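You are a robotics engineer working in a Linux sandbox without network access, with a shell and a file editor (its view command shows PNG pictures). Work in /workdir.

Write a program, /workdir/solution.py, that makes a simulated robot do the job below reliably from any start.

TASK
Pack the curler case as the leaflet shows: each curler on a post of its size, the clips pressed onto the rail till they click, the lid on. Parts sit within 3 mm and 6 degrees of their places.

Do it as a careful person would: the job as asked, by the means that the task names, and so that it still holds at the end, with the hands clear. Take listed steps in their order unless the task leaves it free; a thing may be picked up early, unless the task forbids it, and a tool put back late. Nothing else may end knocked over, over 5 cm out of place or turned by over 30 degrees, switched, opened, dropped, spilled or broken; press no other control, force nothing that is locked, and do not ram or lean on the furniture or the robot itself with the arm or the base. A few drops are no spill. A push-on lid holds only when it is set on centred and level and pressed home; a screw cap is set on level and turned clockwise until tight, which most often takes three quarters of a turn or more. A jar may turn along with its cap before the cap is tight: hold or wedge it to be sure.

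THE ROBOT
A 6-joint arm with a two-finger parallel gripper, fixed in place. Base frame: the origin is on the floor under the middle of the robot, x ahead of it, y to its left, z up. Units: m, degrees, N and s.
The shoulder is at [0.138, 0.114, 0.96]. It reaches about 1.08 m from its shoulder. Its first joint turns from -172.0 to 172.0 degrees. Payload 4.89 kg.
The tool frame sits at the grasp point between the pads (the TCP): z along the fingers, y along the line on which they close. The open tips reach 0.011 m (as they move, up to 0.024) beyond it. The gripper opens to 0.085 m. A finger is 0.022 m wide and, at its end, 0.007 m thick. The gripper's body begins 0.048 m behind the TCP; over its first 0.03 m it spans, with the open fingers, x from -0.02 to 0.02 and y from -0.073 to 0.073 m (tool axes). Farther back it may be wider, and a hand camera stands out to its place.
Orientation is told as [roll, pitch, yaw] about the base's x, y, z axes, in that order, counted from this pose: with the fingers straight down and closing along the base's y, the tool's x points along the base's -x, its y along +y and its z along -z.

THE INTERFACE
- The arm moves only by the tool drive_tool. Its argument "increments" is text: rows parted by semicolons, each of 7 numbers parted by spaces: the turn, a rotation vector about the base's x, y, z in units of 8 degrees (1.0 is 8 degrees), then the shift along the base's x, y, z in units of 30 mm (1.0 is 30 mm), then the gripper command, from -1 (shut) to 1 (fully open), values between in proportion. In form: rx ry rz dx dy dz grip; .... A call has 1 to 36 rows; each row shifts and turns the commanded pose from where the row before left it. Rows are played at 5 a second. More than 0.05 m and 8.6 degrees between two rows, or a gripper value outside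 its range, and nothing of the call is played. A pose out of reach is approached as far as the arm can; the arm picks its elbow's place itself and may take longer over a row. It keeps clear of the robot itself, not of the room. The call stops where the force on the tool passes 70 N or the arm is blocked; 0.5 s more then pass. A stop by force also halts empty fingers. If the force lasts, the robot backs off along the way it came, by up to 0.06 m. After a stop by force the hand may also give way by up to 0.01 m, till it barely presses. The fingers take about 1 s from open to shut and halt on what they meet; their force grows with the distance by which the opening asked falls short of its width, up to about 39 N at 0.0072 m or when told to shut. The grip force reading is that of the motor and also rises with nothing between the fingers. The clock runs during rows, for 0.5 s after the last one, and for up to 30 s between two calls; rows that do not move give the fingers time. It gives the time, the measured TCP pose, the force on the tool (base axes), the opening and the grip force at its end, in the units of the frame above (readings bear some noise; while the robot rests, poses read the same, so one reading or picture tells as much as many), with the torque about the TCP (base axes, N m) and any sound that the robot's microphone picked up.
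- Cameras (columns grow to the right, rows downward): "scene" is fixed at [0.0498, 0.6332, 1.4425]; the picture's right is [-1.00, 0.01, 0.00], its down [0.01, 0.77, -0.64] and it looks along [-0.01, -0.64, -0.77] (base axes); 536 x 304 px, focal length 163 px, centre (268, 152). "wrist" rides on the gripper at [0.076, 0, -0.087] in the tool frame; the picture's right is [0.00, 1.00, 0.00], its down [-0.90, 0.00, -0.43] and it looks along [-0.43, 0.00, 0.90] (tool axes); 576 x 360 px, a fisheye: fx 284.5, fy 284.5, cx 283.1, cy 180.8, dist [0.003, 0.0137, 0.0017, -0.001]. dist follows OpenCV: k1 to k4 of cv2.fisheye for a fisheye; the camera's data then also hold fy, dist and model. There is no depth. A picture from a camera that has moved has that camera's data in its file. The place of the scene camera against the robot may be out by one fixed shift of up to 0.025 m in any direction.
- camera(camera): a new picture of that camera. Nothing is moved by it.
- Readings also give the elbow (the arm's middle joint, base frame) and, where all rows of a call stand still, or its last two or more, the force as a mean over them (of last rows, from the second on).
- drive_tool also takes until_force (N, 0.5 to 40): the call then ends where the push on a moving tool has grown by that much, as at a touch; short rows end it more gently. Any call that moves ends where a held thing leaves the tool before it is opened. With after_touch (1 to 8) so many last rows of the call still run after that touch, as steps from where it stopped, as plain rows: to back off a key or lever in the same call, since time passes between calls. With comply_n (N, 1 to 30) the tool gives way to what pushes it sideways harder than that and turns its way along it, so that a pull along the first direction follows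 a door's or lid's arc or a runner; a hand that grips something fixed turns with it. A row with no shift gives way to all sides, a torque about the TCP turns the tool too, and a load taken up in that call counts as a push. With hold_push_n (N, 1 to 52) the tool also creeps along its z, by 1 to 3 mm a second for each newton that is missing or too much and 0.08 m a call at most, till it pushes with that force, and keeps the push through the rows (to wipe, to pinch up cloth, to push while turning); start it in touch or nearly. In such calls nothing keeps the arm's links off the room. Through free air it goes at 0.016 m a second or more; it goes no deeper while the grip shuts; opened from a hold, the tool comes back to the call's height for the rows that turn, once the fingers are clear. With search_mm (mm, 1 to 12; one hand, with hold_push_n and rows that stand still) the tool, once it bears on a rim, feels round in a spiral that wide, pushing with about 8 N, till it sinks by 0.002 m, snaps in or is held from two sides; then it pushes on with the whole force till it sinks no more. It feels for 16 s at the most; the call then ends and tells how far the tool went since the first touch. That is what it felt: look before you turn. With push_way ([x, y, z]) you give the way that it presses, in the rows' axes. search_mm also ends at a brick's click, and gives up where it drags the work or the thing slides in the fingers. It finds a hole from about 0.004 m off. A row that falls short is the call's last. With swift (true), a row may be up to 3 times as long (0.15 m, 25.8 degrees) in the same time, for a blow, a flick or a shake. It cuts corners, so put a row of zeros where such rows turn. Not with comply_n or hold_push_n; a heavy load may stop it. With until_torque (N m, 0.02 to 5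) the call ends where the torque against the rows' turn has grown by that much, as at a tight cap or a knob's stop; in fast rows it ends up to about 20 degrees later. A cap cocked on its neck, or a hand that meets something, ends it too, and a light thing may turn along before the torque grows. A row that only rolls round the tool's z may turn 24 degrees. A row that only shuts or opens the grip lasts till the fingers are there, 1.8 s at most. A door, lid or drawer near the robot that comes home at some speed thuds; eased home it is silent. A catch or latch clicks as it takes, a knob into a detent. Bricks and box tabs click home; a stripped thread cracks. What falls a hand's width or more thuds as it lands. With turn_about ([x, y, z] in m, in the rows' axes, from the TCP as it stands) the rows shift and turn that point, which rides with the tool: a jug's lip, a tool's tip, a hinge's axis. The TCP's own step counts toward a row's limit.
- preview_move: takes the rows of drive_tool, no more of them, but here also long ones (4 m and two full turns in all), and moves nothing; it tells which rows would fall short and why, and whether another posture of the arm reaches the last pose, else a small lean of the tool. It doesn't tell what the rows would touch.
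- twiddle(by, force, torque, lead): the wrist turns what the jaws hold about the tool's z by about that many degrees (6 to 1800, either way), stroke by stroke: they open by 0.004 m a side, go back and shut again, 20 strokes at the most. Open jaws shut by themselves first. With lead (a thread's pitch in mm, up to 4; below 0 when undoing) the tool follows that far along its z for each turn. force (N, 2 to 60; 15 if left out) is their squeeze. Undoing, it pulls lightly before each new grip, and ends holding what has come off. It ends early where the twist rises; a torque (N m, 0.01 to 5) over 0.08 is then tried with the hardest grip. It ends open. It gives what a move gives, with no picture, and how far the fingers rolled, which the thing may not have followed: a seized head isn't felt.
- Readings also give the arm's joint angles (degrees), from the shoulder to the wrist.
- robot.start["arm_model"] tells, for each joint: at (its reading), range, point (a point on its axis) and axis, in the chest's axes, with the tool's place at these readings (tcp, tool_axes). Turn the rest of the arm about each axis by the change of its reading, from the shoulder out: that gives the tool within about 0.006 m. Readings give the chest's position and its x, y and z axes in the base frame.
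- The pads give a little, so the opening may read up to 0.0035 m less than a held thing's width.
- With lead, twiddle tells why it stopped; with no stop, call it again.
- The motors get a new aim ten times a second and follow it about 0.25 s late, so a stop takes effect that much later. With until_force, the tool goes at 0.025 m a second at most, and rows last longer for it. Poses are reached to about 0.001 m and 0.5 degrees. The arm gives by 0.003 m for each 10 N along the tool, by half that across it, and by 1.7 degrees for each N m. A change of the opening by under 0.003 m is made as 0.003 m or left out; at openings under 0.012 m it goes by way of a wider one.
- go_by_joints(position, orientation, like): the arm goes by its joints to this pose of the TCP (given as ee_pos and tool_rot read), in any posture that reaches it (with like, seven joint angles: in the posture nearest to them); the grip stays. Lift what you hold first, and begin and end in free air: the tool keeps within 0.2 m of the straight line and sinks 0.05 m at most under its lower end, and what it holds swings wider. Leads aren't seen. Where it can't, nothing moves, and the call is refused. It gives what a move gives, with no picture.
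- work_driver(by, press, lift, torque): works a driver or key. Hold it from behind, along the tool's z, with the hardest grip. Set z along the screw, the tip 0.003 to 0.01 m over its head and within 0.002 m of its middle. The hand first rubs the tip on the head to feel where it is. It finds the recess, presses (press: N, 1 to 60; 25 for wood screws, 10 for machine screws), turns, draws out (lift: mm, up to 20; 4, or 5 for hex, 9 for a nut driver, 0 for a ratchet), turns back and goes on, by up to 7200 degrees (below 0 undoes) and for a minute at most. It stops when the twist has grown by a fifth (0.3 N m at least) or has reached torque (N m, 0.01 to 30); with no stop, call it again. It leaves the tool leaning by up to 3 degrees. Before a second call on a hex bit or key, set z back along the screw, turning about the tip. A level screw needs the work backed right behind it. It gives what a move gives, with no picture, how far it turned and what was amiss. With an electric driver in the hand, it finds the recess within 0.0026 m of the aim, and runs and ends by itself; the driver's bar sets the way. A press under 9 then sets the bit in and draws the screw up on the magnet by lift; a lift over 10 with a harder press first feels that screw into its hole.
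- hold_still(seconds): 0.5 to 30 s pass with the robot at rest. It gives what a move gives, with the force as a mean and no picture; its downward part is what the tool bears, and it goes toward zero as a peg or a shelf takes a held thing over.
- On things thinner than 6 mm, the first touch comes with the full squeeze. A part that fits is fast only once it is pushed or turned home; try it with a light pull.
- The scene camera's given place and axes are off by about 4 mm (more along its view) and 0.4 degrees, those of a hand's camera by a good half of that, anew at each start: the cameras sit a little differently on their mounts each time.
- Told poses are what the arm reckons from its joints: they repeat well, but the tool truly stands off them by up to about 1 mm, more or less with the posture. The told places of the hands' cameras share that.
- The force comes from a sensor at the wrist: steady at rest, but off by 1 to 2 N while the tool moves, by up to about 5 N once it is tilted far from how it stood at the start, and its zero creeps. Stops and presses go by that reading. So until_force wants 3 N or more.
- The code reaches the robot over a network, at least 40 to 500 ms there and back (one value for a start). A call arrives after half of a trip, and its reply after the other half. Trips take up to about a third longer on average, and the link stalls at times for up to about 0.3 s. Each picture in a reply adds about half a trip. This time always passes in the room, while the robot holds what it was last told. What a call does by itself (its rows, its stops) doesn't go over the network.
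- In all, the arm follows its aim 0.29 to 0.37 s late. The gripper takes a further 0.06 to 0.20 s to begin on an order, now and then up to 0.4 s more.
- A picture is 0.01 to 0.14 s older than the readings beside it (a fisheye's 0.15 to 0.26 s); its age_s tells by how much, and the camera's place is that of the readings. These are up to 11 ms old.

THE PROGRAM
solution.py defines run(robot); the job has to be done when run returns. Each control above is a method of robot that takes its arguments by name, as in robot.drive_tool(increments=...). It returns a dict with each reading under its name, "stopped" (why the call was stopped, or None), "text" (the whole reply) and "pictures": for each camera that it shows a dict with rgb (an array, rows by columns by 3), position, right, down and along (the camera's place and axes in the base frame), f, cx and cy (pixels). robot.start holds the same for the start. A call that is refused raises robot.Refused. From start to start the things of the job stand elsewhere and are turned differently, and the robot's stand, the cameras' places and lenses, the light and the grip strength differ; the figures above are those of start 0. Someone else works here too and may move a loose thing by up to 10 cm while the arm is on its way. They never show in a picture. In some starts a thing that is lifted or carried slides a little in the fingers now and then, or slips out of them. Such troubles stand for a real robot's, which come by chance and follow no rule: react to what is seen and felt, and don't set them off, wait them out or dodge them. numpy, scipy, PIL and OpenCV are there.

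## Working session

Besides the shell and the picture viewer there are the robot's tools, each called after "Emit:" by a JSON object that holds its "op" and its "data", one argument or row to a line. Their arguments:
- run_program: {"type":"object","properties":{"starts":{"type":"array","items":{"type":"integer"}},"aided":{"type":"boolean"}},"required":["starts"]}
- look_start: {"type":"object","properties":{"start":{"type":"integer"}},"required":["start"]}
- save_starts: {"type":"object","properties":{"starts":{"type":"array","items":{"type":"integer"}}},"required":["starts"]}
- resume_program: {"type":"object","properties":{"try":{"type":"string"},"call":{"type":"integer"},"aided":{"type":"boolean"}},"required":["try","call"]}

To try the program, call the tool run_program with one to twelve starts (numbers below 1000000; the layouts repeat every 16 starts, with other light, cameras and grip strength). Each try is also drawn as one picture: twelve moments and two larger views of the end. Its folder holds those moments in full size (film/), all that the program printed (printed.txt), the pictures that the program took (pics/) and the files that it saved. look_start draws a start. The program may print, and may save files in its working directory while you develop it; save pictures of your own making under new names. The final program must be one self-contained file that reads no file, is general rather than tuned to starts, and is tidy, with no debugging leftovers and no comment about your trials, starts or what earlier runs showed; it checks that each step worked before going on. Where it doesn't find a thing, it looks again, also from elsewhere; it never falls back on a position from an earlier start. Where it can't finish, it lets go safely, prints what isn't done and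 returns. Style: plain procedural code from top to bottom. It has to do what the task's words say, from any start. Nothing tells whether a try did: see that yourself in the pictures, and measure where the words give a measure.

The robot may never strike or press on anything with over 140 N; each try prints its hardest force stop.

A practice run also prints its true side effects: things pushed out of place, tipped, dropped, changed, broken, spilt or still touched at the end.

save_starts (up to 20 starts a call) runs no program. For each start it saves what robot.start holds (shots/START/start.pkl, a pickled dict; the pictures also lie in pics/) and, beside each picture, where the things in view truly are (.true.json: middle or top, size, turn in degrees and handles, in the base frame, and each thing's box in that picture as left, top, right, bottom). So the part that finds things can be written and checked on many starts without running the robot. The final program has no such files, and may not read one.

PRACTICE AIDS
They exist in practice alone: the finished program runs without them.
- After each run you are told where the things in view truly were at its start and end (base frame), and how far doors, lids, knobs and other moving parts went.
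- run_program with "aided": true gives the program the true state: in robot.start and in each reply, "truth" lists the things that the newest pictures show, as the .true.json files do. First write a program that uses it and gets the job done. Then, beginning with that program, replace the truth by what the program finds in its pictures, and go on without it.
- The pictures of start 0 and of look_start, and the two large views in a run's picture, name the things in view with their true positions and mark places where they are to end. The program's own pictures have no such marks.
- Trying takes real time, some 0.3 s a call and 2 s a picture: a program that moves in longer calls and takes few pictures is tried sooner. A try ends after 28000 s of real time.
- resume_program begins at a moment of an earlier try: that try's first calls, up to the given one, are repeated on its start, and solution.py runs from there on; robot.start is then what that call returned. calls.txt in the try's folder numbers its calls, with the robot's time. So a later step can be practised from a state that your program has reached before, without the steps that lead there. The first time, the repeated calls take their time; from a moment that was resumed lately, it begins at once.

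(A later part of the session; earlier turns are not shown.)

```bash
cd /workdir; cat src/10_pictures.py src/20_case.py
```

```text
# ---------------------------------------------------------------- pictures

def balanced(rgb):
    """Scale the channels so that the table top has its usual tint and a brightness of one."""
    image = cv2.GaussianBlur(rgb.astype(np.float32), (0, 0), 0.6) + 1
    pixels = image[::3, ::3].reshape(-1, 3)
    redness, yellowness = np.log(pixels[:, 0] / pixels[:, 1]), np.log(pixels[:, 1] / pixels[:, 2])
    woody = (pixels[:, 1] > 70) & (redness > -0.12) & (redness < 0.33) & (yellowness < 0.65)
    if woody.sum() < 100:
        return image / 180
    woody &= np.abs(yellowness - np.percentile(yellowness[woody], 85) + 0.02) < 0.07
    return image * (TABLE_TINT / np.median(pixels[woody], axis=0)).astype(np.float32)


def make_view(picture):
    """A picture with its camera's data and a mask for each colour that matters."""
    image = balanced(picture["rgb"])
    hue, saturation, value = cv2.split(cv2.cvtColor(image, cv2.COLOR_RGB2HSV))
    chroma = saturation * value
    masks = {kind: ((hue - low) % 360 < high - low) & (saturation > least) & (chroma > 0.05)
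             for kind, (low, high, least) in COLOURS.items()}
    masks["clip"] &= saturation + 0.27 * value > 0.76
    masks["table"] = (hue > 29) & (hue < 62) & (saturation > 0.15) & (value > 0.25) & ~masks["clip"]
    masks["deck"] = (saturation < 0.2) & (value > 0.42) & (image[..., 2] > 0.92 * image[..., 1])
    masks["lid"] = (value < 0.45) & (chroma < 0.1)
    left, _, right = np.linalg.svd(np.array([picture["right"], picture["down"], picture["along"]]).T)
    return Record(image=image, masks=masks, told_pos=np.array(picture["position"]), told_axes=left @ right,
                  pos=np.array(picture["position"]), axes=left @ right, lens=picture.get("dist"),
                  focus=np.array([picture["f"], picture.get("fy", picture["f"])]),
                  middle=np.array([picture["cx"], picture["cy"]]))


def apply_mount(view, mount):
    """Correct a view's told pose by a shift and a turn in the camera's own axes."""
    view.pos = view.told_pos + view.told_axes @ mount[:3]
    view.axes = view.told_axes @ Rotation.from_rotvec(mount[3:6]).as_matrix()
    return view


def lens_stretch(view, angle):
    return 1 + sum(k * angle ** (2 * i + 2) for i, k in enumerate(view.lens))


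def project(view, points):
    """Pixels of base-frame points."""
    local = (np.asarray(points) - view.pos) @ view.axes
    off_axis = np.hypot(local[..., 0], local[..., 1]) + 1e-12
    angle = np.minimum(np.arctan2(off_axis, local[..., 2]), 1.5)
    radius = np.tan(angle) if view.lens is None else angle * lens_stretch(view, angle)
    return view.middle + view.focus * local[..., :2] * (radius / off_axis)[..., None]


def rays(view, pixels):
    """Unit base-frame directions of pixels."""
    flat = (np.asarray(pixels, float) - view.middle) / view.focus
    radius = np.hypot(flat[..., 0], flat[..., 1])[..., None] + 1e-12
    angle = np.arctan(radius)
    if view.lens is not None:
        for _ in range(6):
            angle = radius / lens_stretch(view, angle)
    return np.concatenate([flat / radius * np.sin(angle), np.cos(angle)], axis=-1) @ view.axes.T


def on_level(view, pixels, z):
    """Where the rays of pixels meet the height z."""
    way = rays(view, pixels)
    return view.pos + way * ((z - view.pos[2]) / np.minimum(way[..., 2], -1e-3))[..., None]


def sample(view, layer, points):
    """Values of an image layer at base-frame points; zero outside the picture."""
    pixels = project(view, points)
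    return ndimage.map_coordinates(layer.astype(np.float32), [pixels[..., 1], pixels[..., 0]], order=1)


def blind_spots(view, balls, radii):
    """Mask of the picture's rim and of what the given balls hide."""
    canvas = np.ones(view.image.shape[:2], np.uint8)
    canvas[2:-2, 2:-2] = 0
    for middle, radius in zip(balls, radii):
        if (middle - view.pos) @ view.axes[:, 2] > radius:
            pixel = np.round(project(view, middle)).astype(int)
            cv2.circle(canvas, pixel.tolist(), int(pixels_across(view, radius + 0.002, middle)), 1, -1)
    return canvas > 0


def level_grid(centre, z, half, step):
    """Points on a level square, indexed by x and y."""
    ticks = np.arange(-round(half / step), round(half / step) + 1) * step
    x, y = np.meshgrid(centre[0] + ticks, centre[1] + ticks, indexing="ij")
    return np.stack([x, y, np.full_like(x, z)], axis=-1)


def pixels_across(view, size, point):
    return size * view.focus[0] / length(point - view.pos)


def shows_dot(view, top):
    """Whether a curler's light dot is seen at this point."""
    inner, outer = (sample(view, view.image.min(axis=2), top + radius * heading(ALL_YAWS)) for radius in (0.002, 0.009))
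    return inner.min() > 1.15 * np.percentile(outer, 80) + 0.04


def find_dots(view):
    """The white dots that are ringed by a curler's colour, as (size, pixel, radius in pixels)."""
    white = view.image.min(axis=2)
    dots = []
    for size in SIZES:
        mask = view.masks[size]
        holes, _ = ndimage.label(ndimage.binary_fill_holes(mask) & ~mask)
        for label, box in enumerate(ndimage.find_objects(holes), 1):
            hole = holes[box] == label
            radius = np.sqrt(hole.sum() / np.pi)
            row, column = np.add(ndimage.center_of_mass(hole), (box[0].start, box[1].start))
            reach = int(1.3 * radius + 2.5)
            top, left = int(round(row)) - reach, int(round(column)) - reach
            if min(top, left) < 0 or radius < 1.2 or hole.mean() < 0.55:
                continue
            patch = white[top:top + 2 * reach + 1, left:left + 2 * reach + 1]
            rows, columns = np.indices(patch.shape) + np.array([top, left])[:, None, None]
            near = np.hypot(rows - row, columns - column) < 1.2 * radius + 2
            low, high = np.percentile(patch[near], 25), patch[near].max()
            if high < 0.55 or high - low < 0.15:
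                continue
            weight = np.clip((patch - low) / (high - low) - 0.35, 0, 0.4) * near
            pixel = np.array([(weight * columns).sum(), (weight * rows).sum()]) / weight.sum()
            dots.append((size, pixel, np.sqrt(weight.sum() / 0.4 / np.pi)))
    return dots


# ---------------------------------------------------------------- finding the case

def guess_case(view, table, centre):
    """Rough pose of the case: the best match of coloured rings, light deck and dark rim."""
    step, pad = 0.004, 45
    grid = level_grid(centre, table + DECK_Z, 0.55, step)
    layers = {name: cv2.GaussianBlur(sample(view, view.masks[name], grid), (0, 0), 1.2)
              for name in SIZES + ("deck", "lid")}
    for size in SIZES:
        layers[size] = np.minimum(cv2.GaussianBlur(layers[size], (0, 0), 1.6) * 3, 1) * 2
    marks = [(size, x, POST_Y[size]) for size in SIZES for x in POST_X]
    marks += [("deck", x, y) for x in (-0.118, -0.064, 0, 0.064, 0.118) for y in (-0.056, -0.012, 0.036, 0.088)]
    marks += [("lid", x, side * 0.102) for x in np.linspace(-0.12, 0.12, 5) for side in (-1, 1)]
    marks += [("lid", side * 0.132, y) for y in np.linspace(-0.08, 0.08, 4) for side in (-1, 1)]
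    span = len(grid) - 2 * pad
    best = (-1, None, None)
    for yaw in range(0, 360, 3):
        rot, score = turn("z", yaw), 0
        for name, x, y in marks:
            i, j = np.round(rot[:2, :2] @ (x, y) / step).astype(int) + pad
            score = score + layers[name][i:i + span, j:j + span]
        if score.max() > best[0]:
            i, j = np.unravel_index(score.argmax(), score.shape)
            best = (score.max(), at_height(grid[i + pad, j + pad], table), rot)
    return Record(pos=best[1], rot=best[2], score=best[0])


def deck_edge_offsets(view, case, reach):
    """Points round the deck's outline, their outward normals, and how far out the edge is seen."""
    sides = [((x, side * DECK_HALF[1]), (0, side)) for x in np.arange(-0.118, 0.119, 0.004) for side in (-1, 1)]
    sides += [((side * DECK_HALF[0], y), (side, 0)) for y in np.arange(-0.088, 0.089, 0.004) for side in (-1, 1)]
    places = np.array([[*place, 0] for place, _ in sides]) @ case.rot.T + case.pos
    normals = np.array([[*normal, 0] for _, normal in sides]) @ case.rot.T
    slope = ((places - view.pos) * normals).sum(axis=1) / (view.pos[2] - case.pos[2] - DECK_Z)
    places[:, 2] += np.where(slope < 0, LEDGE_Z, DECK_Z - DECK_ROUNDING)
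    places += normals * DECK_ROUNDING * (np.hypot(1, np.maximum(slope, 0)) - 1)[:, None]
    step, gap = 0.0002, 14
    steps = np.arange(-round(reach / step) - gap, round(reach / step) + gap + 1) * step
    lines = places[:, None] + normals[:, None] * steps[None, :, None]
    light = sample(view, view.image.mean(axis=2), lines)
    deck = sample(view, view.masks["deck"], lines)
    drop = -ndimage.gaussian_filter1d(light, 3, axis=1, order=1)[:, gap:-gap]
    outer, inner = light[:, 2 * gap:], light[:, :-2 * gap]
    drop *= (deck[:, :-2 * gap] > 0.5) & (outer < 0.55 * inner) & (outer > 0)
    seen = (drop.max(axis=1) > 0) & (slope > -0.4)
    peak = np.maximum(drop[seen] - 0.7 * drop[seen].max(axis=1, keepdims=True), 0)
    return places[seen], normals[seen], peak @ steps[gap:-gap] / peak.sum(axis=1)


def fit_case(view, guess):
    """Fit the deck's outline near a guessed pose; None unless the edges and colours bear it out."""
    case = Record(pos=guess.pos, rot=guess.rot)
    for reach in (0.012, 0.006, 0.003, 0.003):
        places, normals, offsets = deck_edge_offsets(view, case, reach)
        if len(offsets) < 40:
            return None
        levers = np.cross(places - case.pos, normals)[:, 2]
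        model = np.column_stack([normals[:, :2], levers, np.ones(len(levers))])
        fit = least_squares(lambda v: np.append(model @ v - offsets, v[3]), np.zeros(4), loss="cauchy",
                            f_scale=reach / 6, x_scale=0.001)
        case.pos = case.pos + (fit.x[0], fit.x[1], 0)
        case.rot = turn("z", np.degrees(fit.x[2])) @ case.rot
    agree = np.abs(fit.fun[:-1]) < 0.001
    if np.abs(normals[agree] @ case.rot[:, :2]).sum(axis=0).min() < 15:
        return None
    rings = [sample(view, view.masks[size], np.array([in_case(case, x, POST_Y[size], DECK_Z)
                                                      + heading(a) * (POST_RADIUS[size] + 0.003)
                                                      for a in range(0, 360, 30)])).mean()
             for size in ("large", "small") for x in POST_X]
    return case if np.sum(np.array(rings) > 0.2) >= 3 else None


def over_case(job, point, margin=0.0):
    return bool(np.all(np.abs((point - job.case.pos) @ job.case.rot)[:2] < np.add(CASE_HALF, margin)))


def inward(job):
    """The level direction across the case that points to the robot's side."""
    return job.case.rot[:, 1] * np.sign((job.arm.shoulder - job.case.pos) @ job.case.rot[:, 1])


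# ---------------------------------------------------------------- the table's outline and the leaflet

def find_leaflet(job, cells, bare):
    """Pose of the leaflet: a patch of its width that hides the table, with bare table before and beside it."""
    job.leaflet = None
    unexplained = (beyond(job.outline, cells) < 0) & (clearance(obstacles(job), cells[..., None, :]) > 0.01)
    marks = np.where(bare, -1, unexplained).astype(np.float32)
    pattern = np.pad(np.ones((14, round(2 * LEAFLET_HALF[1] / MAP_STEP) - 1)), ((3, 0), (3, 3)), constant_values=-1)
    best, leaflet = 0.5 * pattern.size, None
    for rot in turn("z", bearing(-inward(job)) + np.arange(-36, 37, 2)):
        grid = placed(job.case.pos, rot, level_grid((0.35, 0), 0, 0.55, MAP_STEP))
        values = ndimage.map_coordinates(marks, (grid - cells[0, 0]).transpose(2, 0, 1)[:2] / MAP_STEP, order=1)
        score = cv2.filter2D(values, -1, pattern, anchor=(pattern.shape[1] // 2, 3), borderType=cv2.BORDER_CONSTANT)
        if score.max() > best:
            best, tilted = score.max(), rot @ turn("y", LEAFLET_LEAN)
            edge = grid.reshape(-1, 3)[score.argmax()] - rot[:, 0] * MAP_STEP / 2
            leaflet = Record(pos=edge + tilted @ (LEAFLET_HALF * (1, 0, 1)), rot=tilted)
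            leaflet.score, leaflet.edge = best / pattern.size, edge  #DBG
    return leaflet


def note_table(job, view):
    """Let a picture vote on where the table top is bare; its outline and the leaflet follow from the votes."""
    cells = level_grid(job.arm.shoulder, job.table, MAP_HALF, MAP_STEP)
    wood = ndimage.binary_opening(view.masks["table"] & (view.image[..., 1] > 0.4), iterations=2)
    job.votes = job.votes + sample(view, np.where(wood, 1, -0.35) * ~view.blind, cells)
    known = beyond(job.ground, cells) < 0
    top = cells[ndimage.binary_propagation(known, mask=known | ndimage.binary_opening(job.votes > 0, iterations=3))]
    job.outline = top[ConvexHull(top[:, :2]).vertices]
    job.leaflet = find_leaflet(job, cells, job.votes > 0)
```

```bash
cd /workdir; cat src/30_parts.py src/40_move.py
```

```text
# ---------------------------------------------------------------- the shapes of the parts

def new_part(kind, pos, rot, sure=True, stray=False, place=None):
    """A part at a pose. A stray does not rest on the table; a part with a place sits in the case."""
    return Record(kind=kind, pos=pos, rot=rot, sure=sure, stray=stray, place=place, distance=np.inf, seen_from=pos)


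def slab(half_x, *edges):
    """Corners of a solid that spans +-half_x over the given (y, z) corners."""
    return np.array([(x, y, z) for x in (-half_x, half_x) for y, z in edges])


def block(half_x, left, right, low, high):
    return slab(half_x, (left, low), (right, low), (right, high), (left, high))


def drum(radius, low, high):
    return np.concatenate([radius * heading(ALL_YAWS) + UP * end for end in (low, high)])


@cache
def shape(kind):
    """A part (of the lid, its handle) as a list of convex pieces, each given by its corners."""
    x, y, z = HALF_SIZE[kind]
    if kind in SIZES:
        return [drum(x, -z, z)]
    if kind == "lid":
        return [np.concatenate([block(a, -b, b, -c, c) for a, b, c in HALF_SIZE[kind] - 0.0016 * (1 - np.eye(3))])]
    jaws = [block(x, side * 0.0033, side * y, -z, 0.006) for side in (-1, 1)]
    wings = [slab(0.011, (0, 0.003), (side * 0.006, 0.003), (side * 0.0076, z), (side * 0.005, z)) for side in (-1, 1)]
    return jaws + wings + [block(x, -y, y, 0, 0.006)]


def bulk(kind):
    """Points that mark out the room that a part takes."""
    if kind != "lid":
        return np.concatenate(shape(kind))
    ticks = [np.linspace(-half, half, 11) for half in LID_HALF] + [-HALF_SIZE[kind][2] - np.linspace(0, LID_HEIGHT, 4)]
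    return np.stack(np.meshgrid(*ticks), axis=-1).reshape(-1, 3)


def rests(kind):
    """The ways a part can rest on a level top, as (rotation, height of its middle)."""
    x, y, z = HALF_SIZE[kind]
    if kind == "lid":
        return [(np.eye(3), LID_HEIGHT + z)]
    if kind in SIZES:
        return [(np.eye(3), z), (turn("x", 90), y)]
    return [(np.eye(3), z), (turn("x", 90), y), (turn("y", 90), x), (turn("x", 180), z)]


def outlines(view, pieces, pos, rot):
    """The outline of each convex piece in the picture."""
    corners = [project(view, placed(pos, rot, piece)) for piece in pieces]
    return [points[cv2.convexHull(points.astype(np.float32), returnPoints=False)[:, 0]] for points in corners]


def paint(view, pieces, pos, rot):
    canvas = np.zeros(view.image.shape[:2], np.uint8)
    for outline in outlines(view, pieces, pos, rot):
        cv2.fillConvexPoly(canvas, np.round(outline * 16).astype(np.int32), 1, shift=4)
    return canvas > 0


def silhouette(view, part):
    return paint(view, shape(part.kind), part.pos, part.rot)


def widened(mask, pixels):
    return cv2.dilate(mask.astype(np.uint8), None, iterations=pixels) > 0


def covered(view, parts):
    """Mask of these parts in a picture, with a narrow margin."""
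    return widened(np.any([np.zeros_like(view.blind)] + [silhouette(view, part) for part in parts], axis=0), 2)


# ---------------------------------------------------------------- finding parts on the table

def off_outline(view, pieces, pos, rot, pixels):
    """How many pixels the given ones lie outside (+) or inside (-) the outline of a part."""
    distances = []
    for outline in outlines(view, pieces, pos, rot):
        edges = np.roll(outline, -1, axis=0) - outline
        normals = edges[:, ::-1] * (1, -1) / (length(edges)[:, None] + 1e-9)
        distances.append((pixels @ normals.T - (outline * normals).sum(axis=1)).max(axis=1))
    return np.min(distances, axis=0)


def filled(view, blob):
    """A blob together with its holes and those hollows in its outline that do not show the table."""
    hull = cv2.convexHull(np.argwhere(blob)[:, ::-1].astype(np.int32))
    within = cv2.fillConvexPoly(np.zeros(blob.shape, np.uint8), hull, 1) > 0
    return ndimage.binary_fill_holes(blob | within & ~view.masks["table"] & ~view.blind)


def border(blob, hidden):
    """The pixels on a blob's border that nothing cuts, and their share."""
    contours, _ = cv2.findContours(blob.astype(np.uint8), cv2.RETR_EXTERNAL, cv2.CHAIN_APPROX_NONE)
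    pixels = np.concatenate(contours)[:, 0]
    free = ~widened(hidden, 1)[pixels[:, 1], pixels[:, 0]]
    return pixels[free].astype(float), free.mean()


def fit_blob(view, blob, kind, level, hidden):
    """The part, resting on this level, that explains a blob best; None if none does."""
    blob = filled(view, blob)
    pieces, (pixels, share) = shape(kind), border(blob, hidden)
    centre = np.array(ndimage.center_of_mass(blob))[::-1]
    if len(pixels) < 30 or share < 0.7:
        return None

    def misses(v, rest, height):
        off = off_outline(view, pieces, at_height(v, level + height), turn("z", v[2]) @ rest, pixels)
        return np.append(off + v[3], 2 * (v[3] - 0.3))

    fits = []
    for rest, height in rests(kind):
        starts = [np.array([*on_level(view, centre, level + height)[:2], yaw, 0.3]) for yaw in range(0, 180, 20)]
        first = min(starts, key=lambda v: np.abs(misses(v, rest, height)).sum())
        for flip in (0, 180) if kind == "clip" and abs(rest[2, 2]) < 0.5 else (0,):
            fit = least_squares(misses, first + (0, 0, flip, 0), args=(rest, height), loss="cauchy", f_scale=0.7,
                                x_scale=(0.001, 0.001, 3, 1), max_nfev=15, xtol=1e-4)
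            part = new_part(kind, at_height(fit.x, level + height), turn("z", fit.x[2]) @ rest, sure=False)
            drawn = silhouette(view, part) & ~hidden
            part.match = (drawn & blob).sum() / (drawn | blob).sum()
            part.miss = (fit.cost / len(pixels) + 1 - part.match) * (1.2 if rest[2, 2] < -0.5 else 1)
            fits.append(part)
    part = min(fits, key=lambda fit: fit.miss)
    return part if part.match > 0.78 else None


def blobs(view, mask, kind, level):
    """The patches of a mask that have about the size of a part on this level."""
    labels, _ = ndimage.label(mask)
    sizes = np.bincount(labels.ravel())
    for label in np.flatnonzero(sizes[1:] > 60) + 1:
        blob = labels == label
        centre = np.array(ndimage.center_of_mass(blob))[::-1]
        place = on_level(view, centre, level + rests(kind)[0][1])
        usual = pixels_across(view, 2 * np.prod(HALF_SIZE[kind]) ** (1 / 3), place) ** 2
        if rays(view, centre)[2] < -0.4 and 0.4 < sizes[label] / usual < 2.6:
            yield blob


def fit_parts(view, kind, level, hidden):
    """The parts of a kind that a picture shows resting on this level."""
    fits = [fit_blob(view, blob, kind, level, hidden) for blob in blobs(view, view.masks[kind] & ~hidden, kind, level)]
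    return [part for part in fits if part]


def tell_ends(view, curler):
    """Point a curler's z from its hole to its dot, going by the end that faces the camera."""
    sight = view.pos - curler.pos
    rot = curler.rot if curler.rot[:, 2] @ sight > 0 else curler.rot @ FLIP
    end = curler.pos + rot[:, 2] * CURLER_HEIGHT / 2
    spots = [end + radius * heading(ALL_YAWS) @ rot.T for radius in (0, 0.002, 0.004, 0.011)]
    white = sample(view, view.image.min(axis=2), np.array(spots))
    curler.rot = rot if white[:3].max() > 1.4 * np.median(white[3]) + 0.06 else rot @ FLIP
    curler.ends_known = rot[:, 2] @ (view.pos - end) > 0.35 * length(sight) and not sample(view, view.blind, end[None])[0]


def find_parts(job, view):
    """The loose parts that a picture shows on the table."""
    found = []
    for size, pixel, radius in find_dots(view):
        top = on_level(view, pixel, job.table + CURLER_HEIGHT)
        curler = new_part(size, top - UP * CURLER_HEIGHT / 2, np.eye(3), sure=False)
        drawn = silhouette(view, curler) & ~view.blind
        curler.match, curler.ends_known = (drawn & view.masks[size]).sum() / max(drawn.sum(), 1), True
        packed = over_case(job, on_level(view, pixel, job.table + DECK_Z + CURLER_HEIGHT), -0.015)
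        if 0.7 < radius / pixels_across(view, DOT_RADIUS, top) < 1.3 and curler.match > 0.7 and not packed:
            found.append(curler)
    for kind in NEEDED:
        hidden = view.blind | covered(view, [part for part in found + job.seated if part.kind == kind])
        for part in fit_parts(view, kind, job.table, hidden):
            if kind in SIZES:
                tell_ends(view, part)
            found.append(part)
    return [part for part in found if apart(part.pos, job.arm.shoulder) < 1.25
            and not over_case(job, part.pos, 0.09 * (part.kind == "lid"))]


def vanished(view, part):
    """Whether a picture plainly shows that a part is no longer at its place."""
    sight = part.pos - view.pos
    drawn = silhouette(view, part)
    if -sight[2] < 0.7 * length(sight) or drawn.sum() < 60 or view.blind[drawn].mean() > 0.2:
        return False
    return np.any([view.masks[kind][drawn] for kind in NEEDED], axis=0).mean() < 0.35


def missing(job, kind):
    return sum(part.kind == kind and part.sure for part in job.parts + job.seated) < NEEDED[kind]


def doubt(part):
    """A loose part has to be found anew before it is taken."""
    part.sure, part.stray, part.distance = bool(part.place), False, np.inf


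def forget(job, part):
    job.parts = [other for other in job.parts if other is not part]
    job.seated = [other for other in job.seated if other is not part]


def note_parts(job, view):
    """Bring the list of loose parts up to date. A part is sure once seen closely or from two places."""
    job.parts = [part for part in job.parts if not vanished(view, part)]
    for new in find_parts(job, view):
        distance, reach = length(new.pos - view.pos), 1.6 * HALF_SIZE[new.kind][0]
        near = [old for old in job.parts if old.kind == new.kind and apart(old.pos, new.pos) < reach]
        part = min(near, key=lambda old: apart(old.pos, new.pos), default=new)
        if not near:
            job.parts.append(new)
        elif part.stray:
            continue
        elif part.kind in SIZES and part.rot[:, 2] @ new.rot[:, 2] < -0.5:
            mistaken = part if new.ends_known else new
            mistaken.rot = mistaken.rot @ FLIP
        if near and part.distance < np.inf and length(part.seen_from - view.pos) > 0.05:
            part.sure |= apart(part.pos, new.pos) < 0.008
        if distance < max(part.distance, 0.33):
            part.pos, part.rot, part.distance, part.seen_from = new.pos, new.rot, distance, view.pos
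        part.sure |= distance < 0.33 and new.match > 0.85
        if part.sure and part.kind == "lid":
            job.parts = [other for other in job.parts if other.kind != "lid"] + [part]
            job.ground += list(placed(part.pos, part.rot, slab(0.115, (-0.085, 0), (0.085, 0))))
        elif part.sure:
            job.ground.append(part.pos)
    job.parts = [part for part in job.parts if part.sure or missing(job, part.kind)]


# ---------------------------------------------------------------- finding a part that lies askew

def evidence(job, view, kind):
    """Per pixel: 1 for a kind's colour that nothing known explains, 0 where it could hide, else -1."""
    known = [part for part in job.parts + job.seated if part.sure]
    own = view.blind | covered(view, [part for part in known if part.kind == kind])
    if job.leaflet:
        x, y, z = LEAFLET_HALF
        own |= paint(view, [block(x, -y, y, -z, z)], job.leaflet.pos, job.leaflet.rot)
    if kind == "lid":
        handles = list(blobs(view, view.masks[kind] & ~own, kind, job.table + 0.05))
        return np.where(own, 0, np.where(np.any(handles, axis=0), 1, -1)).astype(np.float32)
    feet = [(size, np.array([x, POST_Y[size], 0])) for size in SIZES for x in POST_X]
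    rings = [foot + drum(POST_RADIUS[size] + 0.008, DECK_Z, DECK_Z) for size, foot in feet if size == kind]
    fittings = [foot + drum(POST_RADIUS[size], DECK_Z, POST_Z) for size, foot in feet]
    fittings.append(block(0.122, RAIL_Y - 0.003, RAIL_Y + 0.003, DECK_Z, RAIL_Z))
    own |= paint(view, rings, job.case.pos, job.case.rot)
    barred = covered(view, known) | paint(view, fittings, job.case.pos, job.case.rot) | (view.image.max(axis=2) < 0.25)
    return np.select([own, ndimage.binary_fill_holes(view.masks[kind]), barred], [0, 1, 0], -1).astype(np.float32)


def likeliest_spot(job, views, kind, ruled_out=()):
    """The place at which the pictures agree best on unexplained colour; None if there is none."""
    plane = level_grid(job.case.pos, job.table, 0.8, 0.007).reshape(-1, 3)
    plane = plane[beyond(job.outline, plane) < 0]
    for spot in ruled_out:
        plane = plane[apart(plane, spot) > 0.04]
    heights = np.arange(0.008, 0.13, 0.007) + LID_HEIGHT * (kind == "lid")
    points = (plane + heights[:, None, None] * UP).reshape(-1, 3)
    votes = job.table - points[:, 2]
    for view in views:
        votes += sample(view, cv2.GaussianBlur(evidence(job, view, kind), (0, 0), 4), points)
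    return points[votes.argmax()] if votes.max() > 0.4 else None


def fit_stray(job, views, kind, spot):
    """The pose near a spot, however tilted, that explains the pictures best; None if none does."""
    layers = [evidence(job, view, kind) for view in views]

    def posed(v):
        return new_part(kind, spot + v[:3], turn("z", v[3]) @ turn("x", v[4]) @ turn("z", v[5]), stray=True)

    def labels(v):
        part = posed(v)
        return [layer[silhouette(view, part)] for view, layer in zip(views, layers)]

    bounds = [(-0.035, 0.035)] * 3 + [(-180, 180), (0, 40 if kind == "lid" else 180), (-180, 180)]
    best = differential_evolution(lambda v: -np.concatenate(labels(v)).sum(), bounds, popsize=12, maxiter=70,
                                  seed=0, polish=False).x
    inside = labels(best)
    agreeing = sum(np.sum(values > 0) > 0.2 * len(values) for values in inside)
    dbg("STRAY fit", kind, posed(best).pos * 1000, posed(best).rot[:, 2], [(int(np.sum(v > 0)), int(np.sum(v < 0)), len(v)) for v in inside])  #DBG
    return posed(best) if agreeing >= 2 and np.mean(np.concatenate(inside) < 0) < 0.22 else None


# ---------------------------------------------------------------- moving

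def tool_pose(job):
    rot = Rotation.from_euler("xyz", job.reply["tool_rot"], degrees=True).as_matrix() @ FINGERS_DOWN
    return np.array(job.reply["ee_pos"]), rot


def play(job, rows, **limits):
    """One call of the drive, with the present opening in every row; notes what is heard."""
    grip = min(2 * job.opening / FULL_OPENING - 1, 1)
    text = "; ".join(" ".join(f"{value:.4f}" for value in (*row, grip)) for row in rows)
    job.reply = job.robot.drive_tool(increments=text, **limits)
    job.clicked |= "heard: snap" in job.reply["text"]
    dbg_call(job, len(rows), limits)  #DBG
    return not job.reply["stopped"]


def settle(job):
    """Let the arm come to rest and count further moves from where it then stands."""
    for _ in range(4):
        pos, rot = tool_pose(job)
        play(job, np.zeros((2, 6)))
        job.aim = tool_pose(job)
        if length(job.aim[0] - pos) < 0.002 and angle_between(job.aim[1], rot) < 1:
            break
        dbg("settling", length(job.aim[0] - pos) * 1000, angle_between(job.aim[1], rot))  #DBG


def drive(job, poses, step=0.045, **limits):
    """Go through the poses in straight lines; False if something stopped the arm on the way."""
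    rows = []
    for pos, rot in poses:
        spin, shift = Rotation.from_matrix(rot @ job.aim[1].T).as_rotvec(degrees=True), pos - job.aim[0]
        count = int(np.ceil(max(length(spin) / 8.4, length(shift) / step, 0.01)))
        rows += [np.append(spin / 8, shift / 0.03) / count] * count
        job.aim = pos, rot
    went = all(play(job, rows[first:first + 36], **limits) for first in range(0, len(rows), 36))
    if not went:
        job.aim = tool_pose(job)
    return went


def set_fingers(job, opening):
    job.opening = opening
    play(job, np.zeros((2, 6)))


def feel_down(job, pos, force=4):
    """Go slowly to a place below; True if the tool met something before."""
    return not drive(job, [(pos, job.aim[1])], step=0.005, until_force=force)


def lean_and_yaw(rot):
    """A tool rotation as a yaw of the upright hand, followed by a lean (a rotation vector)."""
    axis = np.cross(-UP, rot[:, 2])
    lean = axis / (length(axis) + 1e-12) * np.degrees(np.arctan2(length(axis), -rot[2, 2]))
    upright = Rotation.from_rotvec(-lean, degrees=True).as_matrix() @ rot
    return lean, bearing(-upright[:, 0])


def glide(job, start, end):
    """Poses from start to end that stay within reach and turn the wrist the way it is free to go."""
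    (lean, yaw), (end_lean, end_yaw) = lean_and_yaw(start[1]), lean_and_yaw(end[1])
    first, last = posture(job.arm, *start), posture(job.arm, *end)
    free_way = (last.swing - first.swing) - (last.roll - first.roll)
    twist = free_way + wrap(end_yaw - yaw - free_way)
    count = max(length(end[0] - start[0]) / 0.042, np.hypot(twist, length(end_lean - lean)) / 7.8)
    t = np.linspace(0, 1, int(count) + 2)
    pos = start[0] + np.outer(t, end[0] - start[0])
    rot = Rotation.from_rotvec(lean + np.outer(t, end_lean - lean), degrees=True).as_matrix() @ hand(yaw + t * twist)
    radius = apart(pos, job.arm.shoulder)
    pos += np.maximum(min(radius[0], radius[-1], 0.36) - radius, 0)[:, None] * heading(bearing(pos - job.arm.shoulder))
    for _ in range(3):
        lacking = np.maximum(0.003 - posture(job.arm, pos, rot).spare, 0)
        pos = pos - lacking[:, None] * heading(bearing(pos - job.arm.shoulder))
    return pos, rot


def moving_balls(job, pos, rot, opening):
    """The balls of the hand and the wrist, with points that fill what the hand holds."""
    points, radii = robot_balls(job, pos, rot, opening)
    if job.held:
        load = placed(job.held.pos, job.held.rot, bulk(job.held.kind))
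        points = np.concatenate([points, placed(pos, rot, load) - SLIDE_ROOM * UP], axis=-2)
        radii = np.append(radii, np.zeros(len(load)))
    return points, radii


def travel(job, pos, rot, opening=None):
    """Rise, cross as low as is safe (by feel where a wall may be), and come down to a pose; False if not reached."""
    opening = job.opening if opening is None else min(opening, FULL_OPENING)
    (start, start_rot), solids = job.aim, obstacles(job)
    floor = job.table + (SAFE_HEIGHT if not job.held and apart(start, pos) > 0.04 else 0.006)
    for level in min(start[2], pos[2]) + np.arange(0, 0.3, 0.006):
        ends = [at_height(place, max(level, place[2])) for place in (start, pos)]
        path = glide(job, (ends[0], start_rot), (ends[1], rot))
        points, radii = moving_balls(job, *path, opening)
        lowest = (points[..., 2] - radii).min(axis=1)
        if lowest.min() > floor and clearance(solids, points, radii).min() > 0.014:
            break
    if ends[0][2] > start[2] and not drive(job, [(path[0][0], start_rot)] * 2, step=0.03):
        return False
    job.opening = opening
    poses = list(zip(*path))[1:]
    brake = min(max(ends[1][2] + job.table + SAFE_HEIGHT - lowest[-1], pos[2]), ends[1][2])
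    if brake < ends[1][2]:
        poses += [poses[-1]] * 2 + [(at_height(pos, brake), rot)]
    by_feel = dict(until_force=10) if overhang(job, points, radii).any() else {}
    if by_feel: dbg("by feel", overhang(job, points, radii).max())  #DBG
    went = drive(job, poses, **by_feel) and (brake < pos[2] + 0.001 or not feel_down(job, pos, 6))
    settle(job)
    dbg_arrive(job, pos, rot, went)  #DBG
    return went and length(job.aim[0] - pos) < 0.005 and angle_between(job.aim[1], rot) < 3


# ---------------------------------------------------------------- looking

def look(job):
    """A picture from the hand's camera, with its true pose and its blind spots."""
    picture = job.robot.camera(camera="wrist")["pictures"]["wrist"]
    dbg_picture(job, picture)  #DBG
    pos, rot = tool_pose(job)
    view = apply_mount(make_view(dict(picture, position=pos + rot @ CAMERA_PLACE)), job.mount)
    balls = hand_balls(job.reply["finger_gap"])
    view.blind = blind_spots(view, placed(pos, rot, balls[:, :3]), balls[:, 3])
    if job.held:
        view.blind |= widened(paint(view, shape(job.held.kind), pos + rot @ job.held.pos, rot @ job.held.rot), 10)
    return view


def look_from(job, cameras, rots, extra=0):
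    """Take a picture from the least awkward of these camera places; None if none can be reached."""
    pos = cameras - rots @ CAMERA_PLACE
    opening = job.opening if job.held else FULL_OPENING
    cost = pose_cost(job, pos, rots, opening, least=0.02, lowest=SAFE_HEIGHT) + extra
    best = cost.argmin()
    return look(job) if cost[best] < np.inf and travel(job, pos[best], rots[best], opening) else None


def look_at(job, point, distance, yaws=ALL_YAWS, leans=(-30, -15, 0, 15), unlike=()):
    """A picture of a point, from farther off if need be, and from other places than the views given."""
    rots, farther = pairs(hand(*pairs(yaws, leans)), np.array([0, 0.1]))
    cameras = point - (distance + farther[:, None]) * (rots @ CAMERA_AIM)
    repeats = sum(length(cameras - view.pos) < 0.11 for view in unlike)
    return look_from(job, cameras, rots, 30 * farther + 2 * repeats)
```

```bash
cd /workdir; cat src/50_survey.py src/60_handle.py
```

```text
# ---------------------------------------------------------------- survey

def table_from_dots(first, second):
    """The table's height at which two pictures agree best on the curlers' dots, and how many agree."""
    heights = USUAL_TABLE + np.arange(-0.15, 0.15, 0.002)
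    twins = [(a, b) for size, a, _ in find_dots(first) for other, b, _ in find_dots(second) if size == other]
    if not twins:
        return USUAL_TABLE, 0
    pixels = np.array(twins)
    gaps = [apart(on_level(first, pixels[:, 0], z), on_level(second, pixels[:, 1], z)) for z in heights + CURLER_HEIGHT]
    agree = np.exp(-(np.array(gaps) / 0.012) ** 2).sum(axis=1)
    return heights[agree.argmax()], agree.max()


def calibrate(job, views):
    """Fit the camera's true mount and the table's height to the dots that several pictures show."""
    sights = [(index, size, pixel) for index, view in enumerate(views) for size, pixel, _ in find_dots(view)]
    index, sizes, pixels = map(np.array, zip(*sights))
    for tolerance in (0.018, 0.006):
        places = np.array([on_level(views[i], pixel, job.table + CURLER_HEIGHT) for i, pixel in zip(index, pixels)])
        same = (apart(places[:, None], places) < tolerance) & (sizes[:, None] == sizes)
        used = np.flatnonzero(same.sum(axis=1) >= 3)
        leaders, dot = np.unique(same[used].argmax(axis=1), return_inverse=True)
        if len(leaders) < 4:
            raise RuntimeError("too few curlers were seen to calibrate the camera")

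        def misses(v):
            points = np.column_stack([v[7:].reshape(-1, 2), np.full(len(leaders), v[6] + CURLER_HEIGHT)])[dot]
            errors = [project(apply_mount(view, v[:6]), points[index[used] == i]) - pixels[used[index[used] == i]]
                      for i, view in enumerate(views)]
            return np.append(np.concatenate(errors), v[:6] * 30)

        fit = least_squares(misses, np.concatenate([job.mount, [job.table], places[leaders, :2].ravel()]),
                            loss="cauchy", f_scale=0.5, x_scale=0.001)
        job.mount, job.table = fit.x[:6], fit.x[6]
        for view in views:
            apply_mount(view, job.mount)
    dbg("calibrated", len(used), len(leaders), job.mount * 1000, job.table, np.median(np.abs(fit.fun)))  #DBG
    return np.column_stack([fit.x[7:].reshape(-1, 2), np.full(len(leaders), job.table)])


def likely_places(job):
    """Where to look for the curlers: where the scene camera shows their colours, then all round."""
    scene = make_view(job.robot.start["pictures"]["scene"])
    pixels = np.argwhere(scene.masks["large"] | scene.masks["medium"])[:, ::-1]
    places = on_level(scene, pixels, USUAL_TABLE + CURLER_HEIGHT)
    places = places[np.abs(apart(places, job.arm.shoulder) - 0.62) < 0.33]
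    ahead = bearing(job.aim[0] - job.arm.shoulder)
    bearings = [wrap(ahead + change) for change in (0, 40, -40, 80, -80)]
    around = [at_height(job.arm.shoulder + 0.55 * heading(way), USUAL_TABLE + CURLER_HEIGHT)
              for way in bearings if abs(way) < 120]
    return ([np.median(places, axis=0)] if len(places) > 30 else []) + around


def find_curlers(job):
    """Find the curlers from high up, then calibrate on them from several sides; gives the pictures."""
    for aim in likely_places(job):
        job.ground = list(aim + 0.15 * heading(ALL_YAWS))
        ahead = bearing(aim - job.arm.shoulder)
        views = [look_at(job, aim, 0.4, [ahead + change], (0, -10, -20)) for change in (40, -40)]
        if all(views):
            job.table, agreeing = table_from_dots(*views)
            dbg("aim", aim, job.table, agreeing)  #DBG
            if agreeing > 3:
                break
        job.table = USUAL_TABLE
    else:
        raise RuntimeError("no curlers were found")
    tops = [on_level(views[1], pixel, job.table + CURLER_HEIGHT) for _, pixel, _ in find_dots(views[1])]
    middle = np.median(tops, axis=0)
    aim = middle - 0.04 * heading(ahead)
    for change, lean, distance in ((-90, 0, 0.22), (-30, 30, 0.26), (0, -20, 0.24), (60, 10, 0.3), (100, 0, 0.22)):
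        views.append(look_at(job, aim, distance, ahead + change + np.array([-15, 0, 15]), (lean, lean - 10)))
    views = [view for view in views if view]
    job.ground = list(calibrate(job, views))
    return views


def view_case(job, guess, attempt=0):
    """A picture from over the case; later attempts are made from other places."""
    across = bearing(guess.rot[:, 1])
    yaws, leans = pairs(across + np.array([0, 180]) + (0, 20, -20)[attempt % 3], (10, 0, -8))
    cameras = guess.pos + UP * (DECK_Z + 0.27 + 0.02 * attempt) - heading(yaws) * (0.06 - 0.002 * leans)[:, None]
    return look_from(job, cameras, hand(yaws, leans))


def locate_case(job, guess):
    """Measure the case from straight above, wherever it now stands; gives the picture or None."""
    for attempt in range(4):
        view = view_case(job, guess, attempt)
        if not view:
            view = look_at(job, guess.pos, 0.45)
        case = view and (fit_case(view, guess) or fit_case(view, guess_case(view, job.table, guess.pos)))
        dbg("case", case and (case.pos * 1000, bearing(case.rot[:, 0])))  #DBG
        if case and apart(case.pos, guess.pos) < 0.03 and angle_between(case.rot, guess.rot) < 30:
            job.case = case
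            job.ground += list(placed(case.pos, case.rot, slab(CASE_HALF[0], (-CASE_HALF[1], 0), (CASE_HALF[1], 0))))
            for part in job.seated:
                part.pos, part.rot = in_case(case, *part.place), case.rot
            return view
        if case:
            guess = case
            job.ground += list(placed(case.pos, case.rot, slab(0.12, (-0.09, 0), (0.09, 0))))
    return None


def look_for_parts(job, views, point, distance, leans=(-30, -15, 0, 15)):
    """Add a picture from a new place to the views, and note the parts in it."""
    view = look_at(job, point, distance, leans=leans, unlike=views)
    if view:
        note_parts(job, view)
        note_table(job, view)
        views.append(view)


def examine(job, kind, spot):
    """Look at a place closely from three sides and note the part there, however it lies; gives the views."""
    views = []
    for _ in range(3):
        look_for_parts(job, views, spot, 0.3, (10, -20))
        if not missing(job, kind):
            return views
    spot = likeliest_spot(job, views, kind)
    stray = spot is not None and fit_stray(job, views, kind, spot)
    if stray:
        job.parts.append(stray)
        job.ground.append(stray.pos)
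    return views


def search(job, kind):
    """Look from more and more places until all parts of a kind are accounted for."""
    stops = [(0, 0), (0, -0.3), (0, 0.3), (0.1, -0.45), (0.1, 0.45), (0.15, 0), (-0.15, 0), (-0.25, -0.35),
             (-0.25, 0.35), (0, -0.6), (0, 0.6)]
    tour = [job.case.pos + front * inward(job) + aside * job.case.rot[:, 0] for front, aside in stops]
    views, visited, examined = [], [], []
    for _ in range(24):
        if not missing(job, kind):
            job.parts = [part for part in job.parts if part.sure or part.kind != kind]
            return
        doubtful = [part.pos for part in job.parts if part.kind == kind and not part.sure
                    and sum(apart(part.pos, spot) < 0.03 for spot in visited) < 2]
        spot = likeliest_spot(job, views, kind, examined) if views and not doubtful else None
        dbg("search", kind, doubtful[:1], spot, len(tour))  #DBG
        if doubtful:
            visited.append(doubtful[0])
            look_for_parts(job, views, doubtful[0], 0.3)
        elif spot is not None:
            examined.append(spot)
            views += examine(job, kind, spot)
        elif tour:
            look_for_parts(job, views, tour.pop(0), 0.42)


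def survey(job):
    """Calibrate, then find the case and everything that goes into it."""
    views = find_curlers(job)
    middle = np.mean(job.ground, axis=0)
    ahead = bearing(middle - job.arm.shoulder)
    for attempt in range(5):
        if attempt:
            aside = (0.3 if attempt % 2 else -0.3) * heading(ahead + 90) - 0.1 * (attempt // 3) * heading(ahead)
            views = [look_at(job, middle + aside, 0.45) or views[0]] + views
        guess = max((guess_case(view, job.table, middle) for view in views[:3]), key=lambda case: case.score)
        dbg("guess", guess.pos, bearing(guess.rot[:, 0]), guess.score)  #DBG
        if guess.score < 14:
            continue
        job.ground += list(placed(guess.pos, guess.rot, slab(0.12, (-0.09, 0), (0.09, 0))))
        view = locate_case(job, guess)
        if view:
            break
    else:
        raise RuntimeError("the case was not found")
    for view in views + [view]:
        note_parts(job, view)
        note_table(job, view)
    dbg_parts(job)  #DBG
    for kind in NEEDED:
        search(job, kind)


# ---------------------------------------------------------------- taking and putting down
# A part is taken to "pack" it, to "tip" it a quarter turn, to "move" it to a better place on the
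# table, or (the lid) to "draw" it within reach.

def upright(part):
    return part.rot[2, 2] > 0.9


def closing_lines(part, purpose):
    """The bearings along which the fingers can close on a part, each with its width and length there."""
    size, any_way = 2 * HALF_SIZE[part.kind], purpose in ("move", "draw")
    if part.kind in SIZES and abs(part.rot[2, 2]) > 0.9:
        return [(np.arange(0, 180, 15), size[0], 0)]
    if part.kind in SIZES:
        axis = bearing(part.rot[:, 2:].T)
        return [(axis + 90, size[0], size[2])] + [(axis, size[2], 0)] * int(any_way and abs(part.rot[2, 2]) < 0.3)
    axes = (1,) if part.kind == "lid" or purpose == "pack" else (1, 0, 2) if any_way else (1, 0)
    return [(bearing(part.rot.T[[axis]]), size[axis], size[0] if axis else size[1])
            for axis in axes if abs(part.rot[2, axis]) < 0.65]


def grasps(part, purpose):
    """The grasps that serve a purpose, in groups that share an opening."""
    corners, standing = placed(part.pos, part.rot, np.concatenate(shape(part.kind))), abs(part.rot[2, 2]) > 0.9
    leans = np.arange(-60, 61, 10)
    if purpose == "tip":
        leans = np.array([-45, -38, -30, 45, 52, 60])
    elif purpose == "pack" and part.kind != "lid":
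        leans = np.array([0] if part.kind == "clip" else [0, -15, -30])
    depth = 0.006 if part.stray else 0.012 if part.kind == "lid" or not standing else 0.004 - 0.005 * (purpose == "pack")
    variants = [(0, 0, 0.016)]
    if purpose in ("move", "draw"):
        variants = list(product(range(-36, 37, 12), (0, -0.3, 0.3), (0.016, 0.007)))
    for (across, width, span), (skew, shift, room) in product(closing_lines(part, purpose), variants):
        if shift and not span or skew and len(across) > 1:
            continue
        yaw, lean = pairs(np.append(across - 90, across + 90) + skew, leans)
        if purpose == "tip" and not standing:
            from_top = lean * (heading(yaw) @ part.rot[:, 2]) > 0
            yaw, lean = yaw[from_top], lean[from_top]
        rot = hand(yaw, lean)
        tips = part.pos + 0.008 * rot[..., 2] + shift * span * heading(yaw - skew)
        tips[:, 2] = np.maximum(part.pos[2] - depth, corners[:, 2].min() + 0.0025 + 0.011 * np.abs(rot[:, 2, 0]))
        yield Record(pos=tips - tip_reach(width) * rot[..., 2], rot=rot, lean=lean, skew=skew, width=width,
                     opening=min(np.ptp(corners @ heading(across[0] + skew)) + room, FULL_OPENING),
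                     extra=30 * width + abs(skew) / 8 + 3 * abs(shift) + 300 * (0.016 - room))


def best_grasp(job, part, purpose, keep=None):
    """The least awkward grasp, or the one nearest to the rotation to keep; None if there is none."""
    best, lowest = None, 0.008 + LID_HEIGHT * (part.kind == "lid")
    for group in grasps(part, purpose):
        cost = pose_cost(job, group.pos, group.rot, group.opening, but=part, lowest=lowest) + group.extra
        for failed in job.failed:
            cost += 3 * (length(group.pos - failed.pos) < 0.025) * (angle_between(group.rot, failed.rot) < 25)
        if keep is not None:
            cost += angle_between(group.rot, keep)
        index = cost.argmin()
        if cost[index] < (best.cost if best else np.inf):
            best = Record(pos=group.pos[index], rot=group.rot[index], lean=group.lean[index], cost=cost[index],
                          width=group.width, opening=group.opening, skew=group.skew, purpose=purpose, part=part)
    return best


def holding(job):
    return job.reply["finger_gap"] > 0.004


def let_go(job, room):
    set_fingers(job, job.reply["finger_gap"] + room)
    job.held = None


def seen_again(job, part):
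    """Look at a part from where the hand is; False if it is not there."""
    view = look(job)
    if part.stray or part.place:
        return not vanished(view, part)
    view.blind |= widened(covered(view, [other for other in job.parts if other is not part and other.sure and (
        other.kind == part.kind or length(other.pos - view.pos) < length(part.pos - view.pos))]), 2)
    note_parts(job, view)
    return part.seen_from is view.pos


def approach(job, grasp):
    """Look at a part from just above a planned grasp; gives the grasp for what is seen, or None if it is another."""
    part, lift = grasp.part, 0.045 if grasp.part.kind == "lid" else 0.06
    seen = travel(job, grasp.pos + lift * UP, grasp.rot, max(grasp.opening, 0.06)) and seen_again(job, part)
    dbg("take", part.kind, grasp.purpose, "lean", grasp.lean, "skew", grasp.skew, "w", grasp.width, "cost %.2f" % grasp.cost, seen, part.pos * 1000, part.rot[:, 2], "STRAY" * part.stray)  #DBG
    if not seen:
        doubt(part)
    if not seen or grasp.purpose == ("tip" if upright(part) else "pack"):
        return None
    exact = best_grasp(job, part, grasp.purpose, keep=grasp.rot)
    return exact if exact and angle_between(exact.rot, grasp.rot) < 16 else None


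def take(job, grasp):
    """Come down to a grasp and shut the fingers; False if the part is not held as planned."""
    part = grasp.part
    job.opening = grasp.opening
    drive(job, [(at_height(grasp.pos, job.aim[0][2]), grasp.rot)] * 3)
    if feel_down(job, grasp.pos) and job.aim[0][2] > grasp.pos[2] + 0.004:
        dbg("touched on the way down", job.aim[0] - grasp.pos)  #DBG
        doubt(part)
        return False
    set_fingers(job, 0)
    pos, rot = tool_pose(job)
    job.held = Record(kind=part.kind, pos=(part.pos - pos) @ rot * (1, 0, 1), width=job.reply["finger_gap"],
                      rot=grasp.rot.T @ turn("z", grasp.skew) @ part.rot, lean=grasp.lean)
    dbg("grasped", job.reply["finger_gap"], job.reply["finger_force"], (pos - grasp.pos) * 1000)  #DBG
    if not holding(job) or grasp.purpose in ("pack", "tip") and abs(job.held.width - grasp.width + 0.001) > 0.004:
        let_go(job, 0.016)
        doubt(part)
        return False
    forget(job, part)
    return True


def note_loss(job):
    """The part has slipped out of the fingers; it is to be looked for below the hand."""
    held, (pos, rot) = job.held, job.aim
    on_case = over_case(job, pos, length(bulk(held.kind)).max())
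    height = job.table + on_case * (DECK_Z + CURLER_HEIGHT) + rests(held.kind)[0][1]
    spin = turn("z", bearing((rot @ held.rot)[:, 0]))
    dbg("LOST", held.kind, job.reply["finger_gap"], pos, on_case)  #DBG
    look(job)  #DBG
    job.parts.append(new_part(held.kind, at_height(pos + rot @ held.pos, height), spin, sure=False))
    job.held = None


def free_spots(job, margin):
    """Places on the table, among those where things have stood, with this much room round them."""
    spots = level_grid(job.case.pos, job.table + 0.01, 0.7, 0.035).reshape(-1, 3)
    spots = spots[(beyond(job.ground, spots) < 0) & (apart(spots, job.arm.shoulder) < 0.88)]
    return spots[clearance(obstacles(job), spots[:, None], margin) > 0] * (1, 1, 0)


def set_down(job, lean):
    """Put the held part on the table with the tool at this lean, where its next grasp is easy."""
    if not holding(job):
        return note_loss(job)
    held, rot = job.held, hand(0, lean)
    model = new_part(held.kind, UP * (job.table - (bulk(held.kind) @ (rot @ held.rot)[2]).min()), rot @ held.rot)
    margin = 0.175 if held.kind == "lid" else 0.05
    spots, yaws = pairs(free_spots(job, margin), ALL_YAWS[::2])
    spins = turn("z", yaws)
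    pos = spots + spins @ (model.pos - rot @ held.pos)
    cost = pose_cost(job, pos, spins @ rot, held.width + 0.012, least=0.006)
    cost += 4 * apart(spots, job.aim[0]) + 20 * np.maximum(beyond(job.ground, spots) + margin, 0)
    chosen = np.argsort(cost)[:400]
    cost = cost[chosen]
    for group in list(grasps(model, "pack" if upright(model) else "tip"))[:1]:
        step = max(len(group.pos) // 5, 1)
        cost = cost + np.min([pose_cost(job, spots[chosen] + spins[chosen] @ place, spins[chosen] @ way,
                                        group.opening, least=0.006).clip(0, 20)
                              for place, way in zip(group.pos[::step], group.rot[::step])], axis=0)
    if not np.isfinite(cost).any():
        raise RuntimeError("there is no room to put a part down")
    best = chosen[cost.argmin()]
    dbg("set down", spots[best], yaws[best], lean, "cost %.2f" % cost.min())  #DBG
    if travel(job, pos[best] + (SLIDE_ROOM + 0.004) * UP, spins[best] @ rot):
        feel_down(job, pos[best] - 0.008 * UP, 3)
        settle(job)
        dbg("down at", (job.aim[0] - pos[best]) * 1000, job.reply["ft_force"])  #DBG
    if not holding(job):
        return note_loss(job)
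    let_go(job, 0.012)
    stable = np.abs(model.rot[2]).max() > 0.99 and length(job.aim[0] - pos[best]) < 0.004
    job.parts.append(new_part(held.kind, spots[best] + model.pos, spins[best] @ model.rot, sure=stable))


def draw_nearer(job, lid):
    """Slide the held lid over the table towards the robot."""
    shift = 0.055 * inward(job) + 0.025 * heading(bearing(job.arm.shoulder - lid.pos))
    drive(job, [(job.aim[0] + shift + 0.001 * UP, job.aim[1])], step=0.005, until_force=12)
    let_go(job, 0.03)
    job.parts.append(new_part("lid", lid.pos + shift, lid.rot, sure=False))


def plan_part(job, part):
    """The grasp that brings a part a step nearer to being packed, or None."""
    if part.stray:
        return best_grasp(job, part, "move")
    direct = best_grasp(job, part, "pack" if upright(part) else "tip")
    if direct and direct.cost < 6:
        return direct
    detour = best_grasp(job, part, "draw" if part.kind == "lid" else "move")
    if detour:
        detour.cost += 4
    return min(filter(None, (direct, detour)), key=lambda grasp: grasp.cost, default=None)


def plan_step(job, kind):
    """The next grasp: of a stray, else of a part of this kind, else of what hems such a part in."""
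    parts = [part for part in job.parts if part.stray] or [part for part in job.parts if part.kind == kind and part.sure]
    options = list(filter(None, [plan_part(job, part) for part in parts]))
    if options:
        return min(options, key=lambda grasp: grasp.cost)
    for part in parts:
        others = [other for other in job.parts + job.seated
                  if other is not part and other.sure and not (other.place and other.kind == "clip")]
        gaps = [apart(placed(other.pos, other.rot, bulk(other.kind)), part.pos).min() for other in others]
        for index in np.argsort(gaps):
            grasp = gaps[index] < 0.07 and best_grasp(job, others[index], "move")
            if grasp:
                dbg("NOTE clearing", others[index].kind, others[index].pos)  #DBG
                return grasp
    raise RuntimeError(f"no {NAMES[kind]} was found within reach")
```

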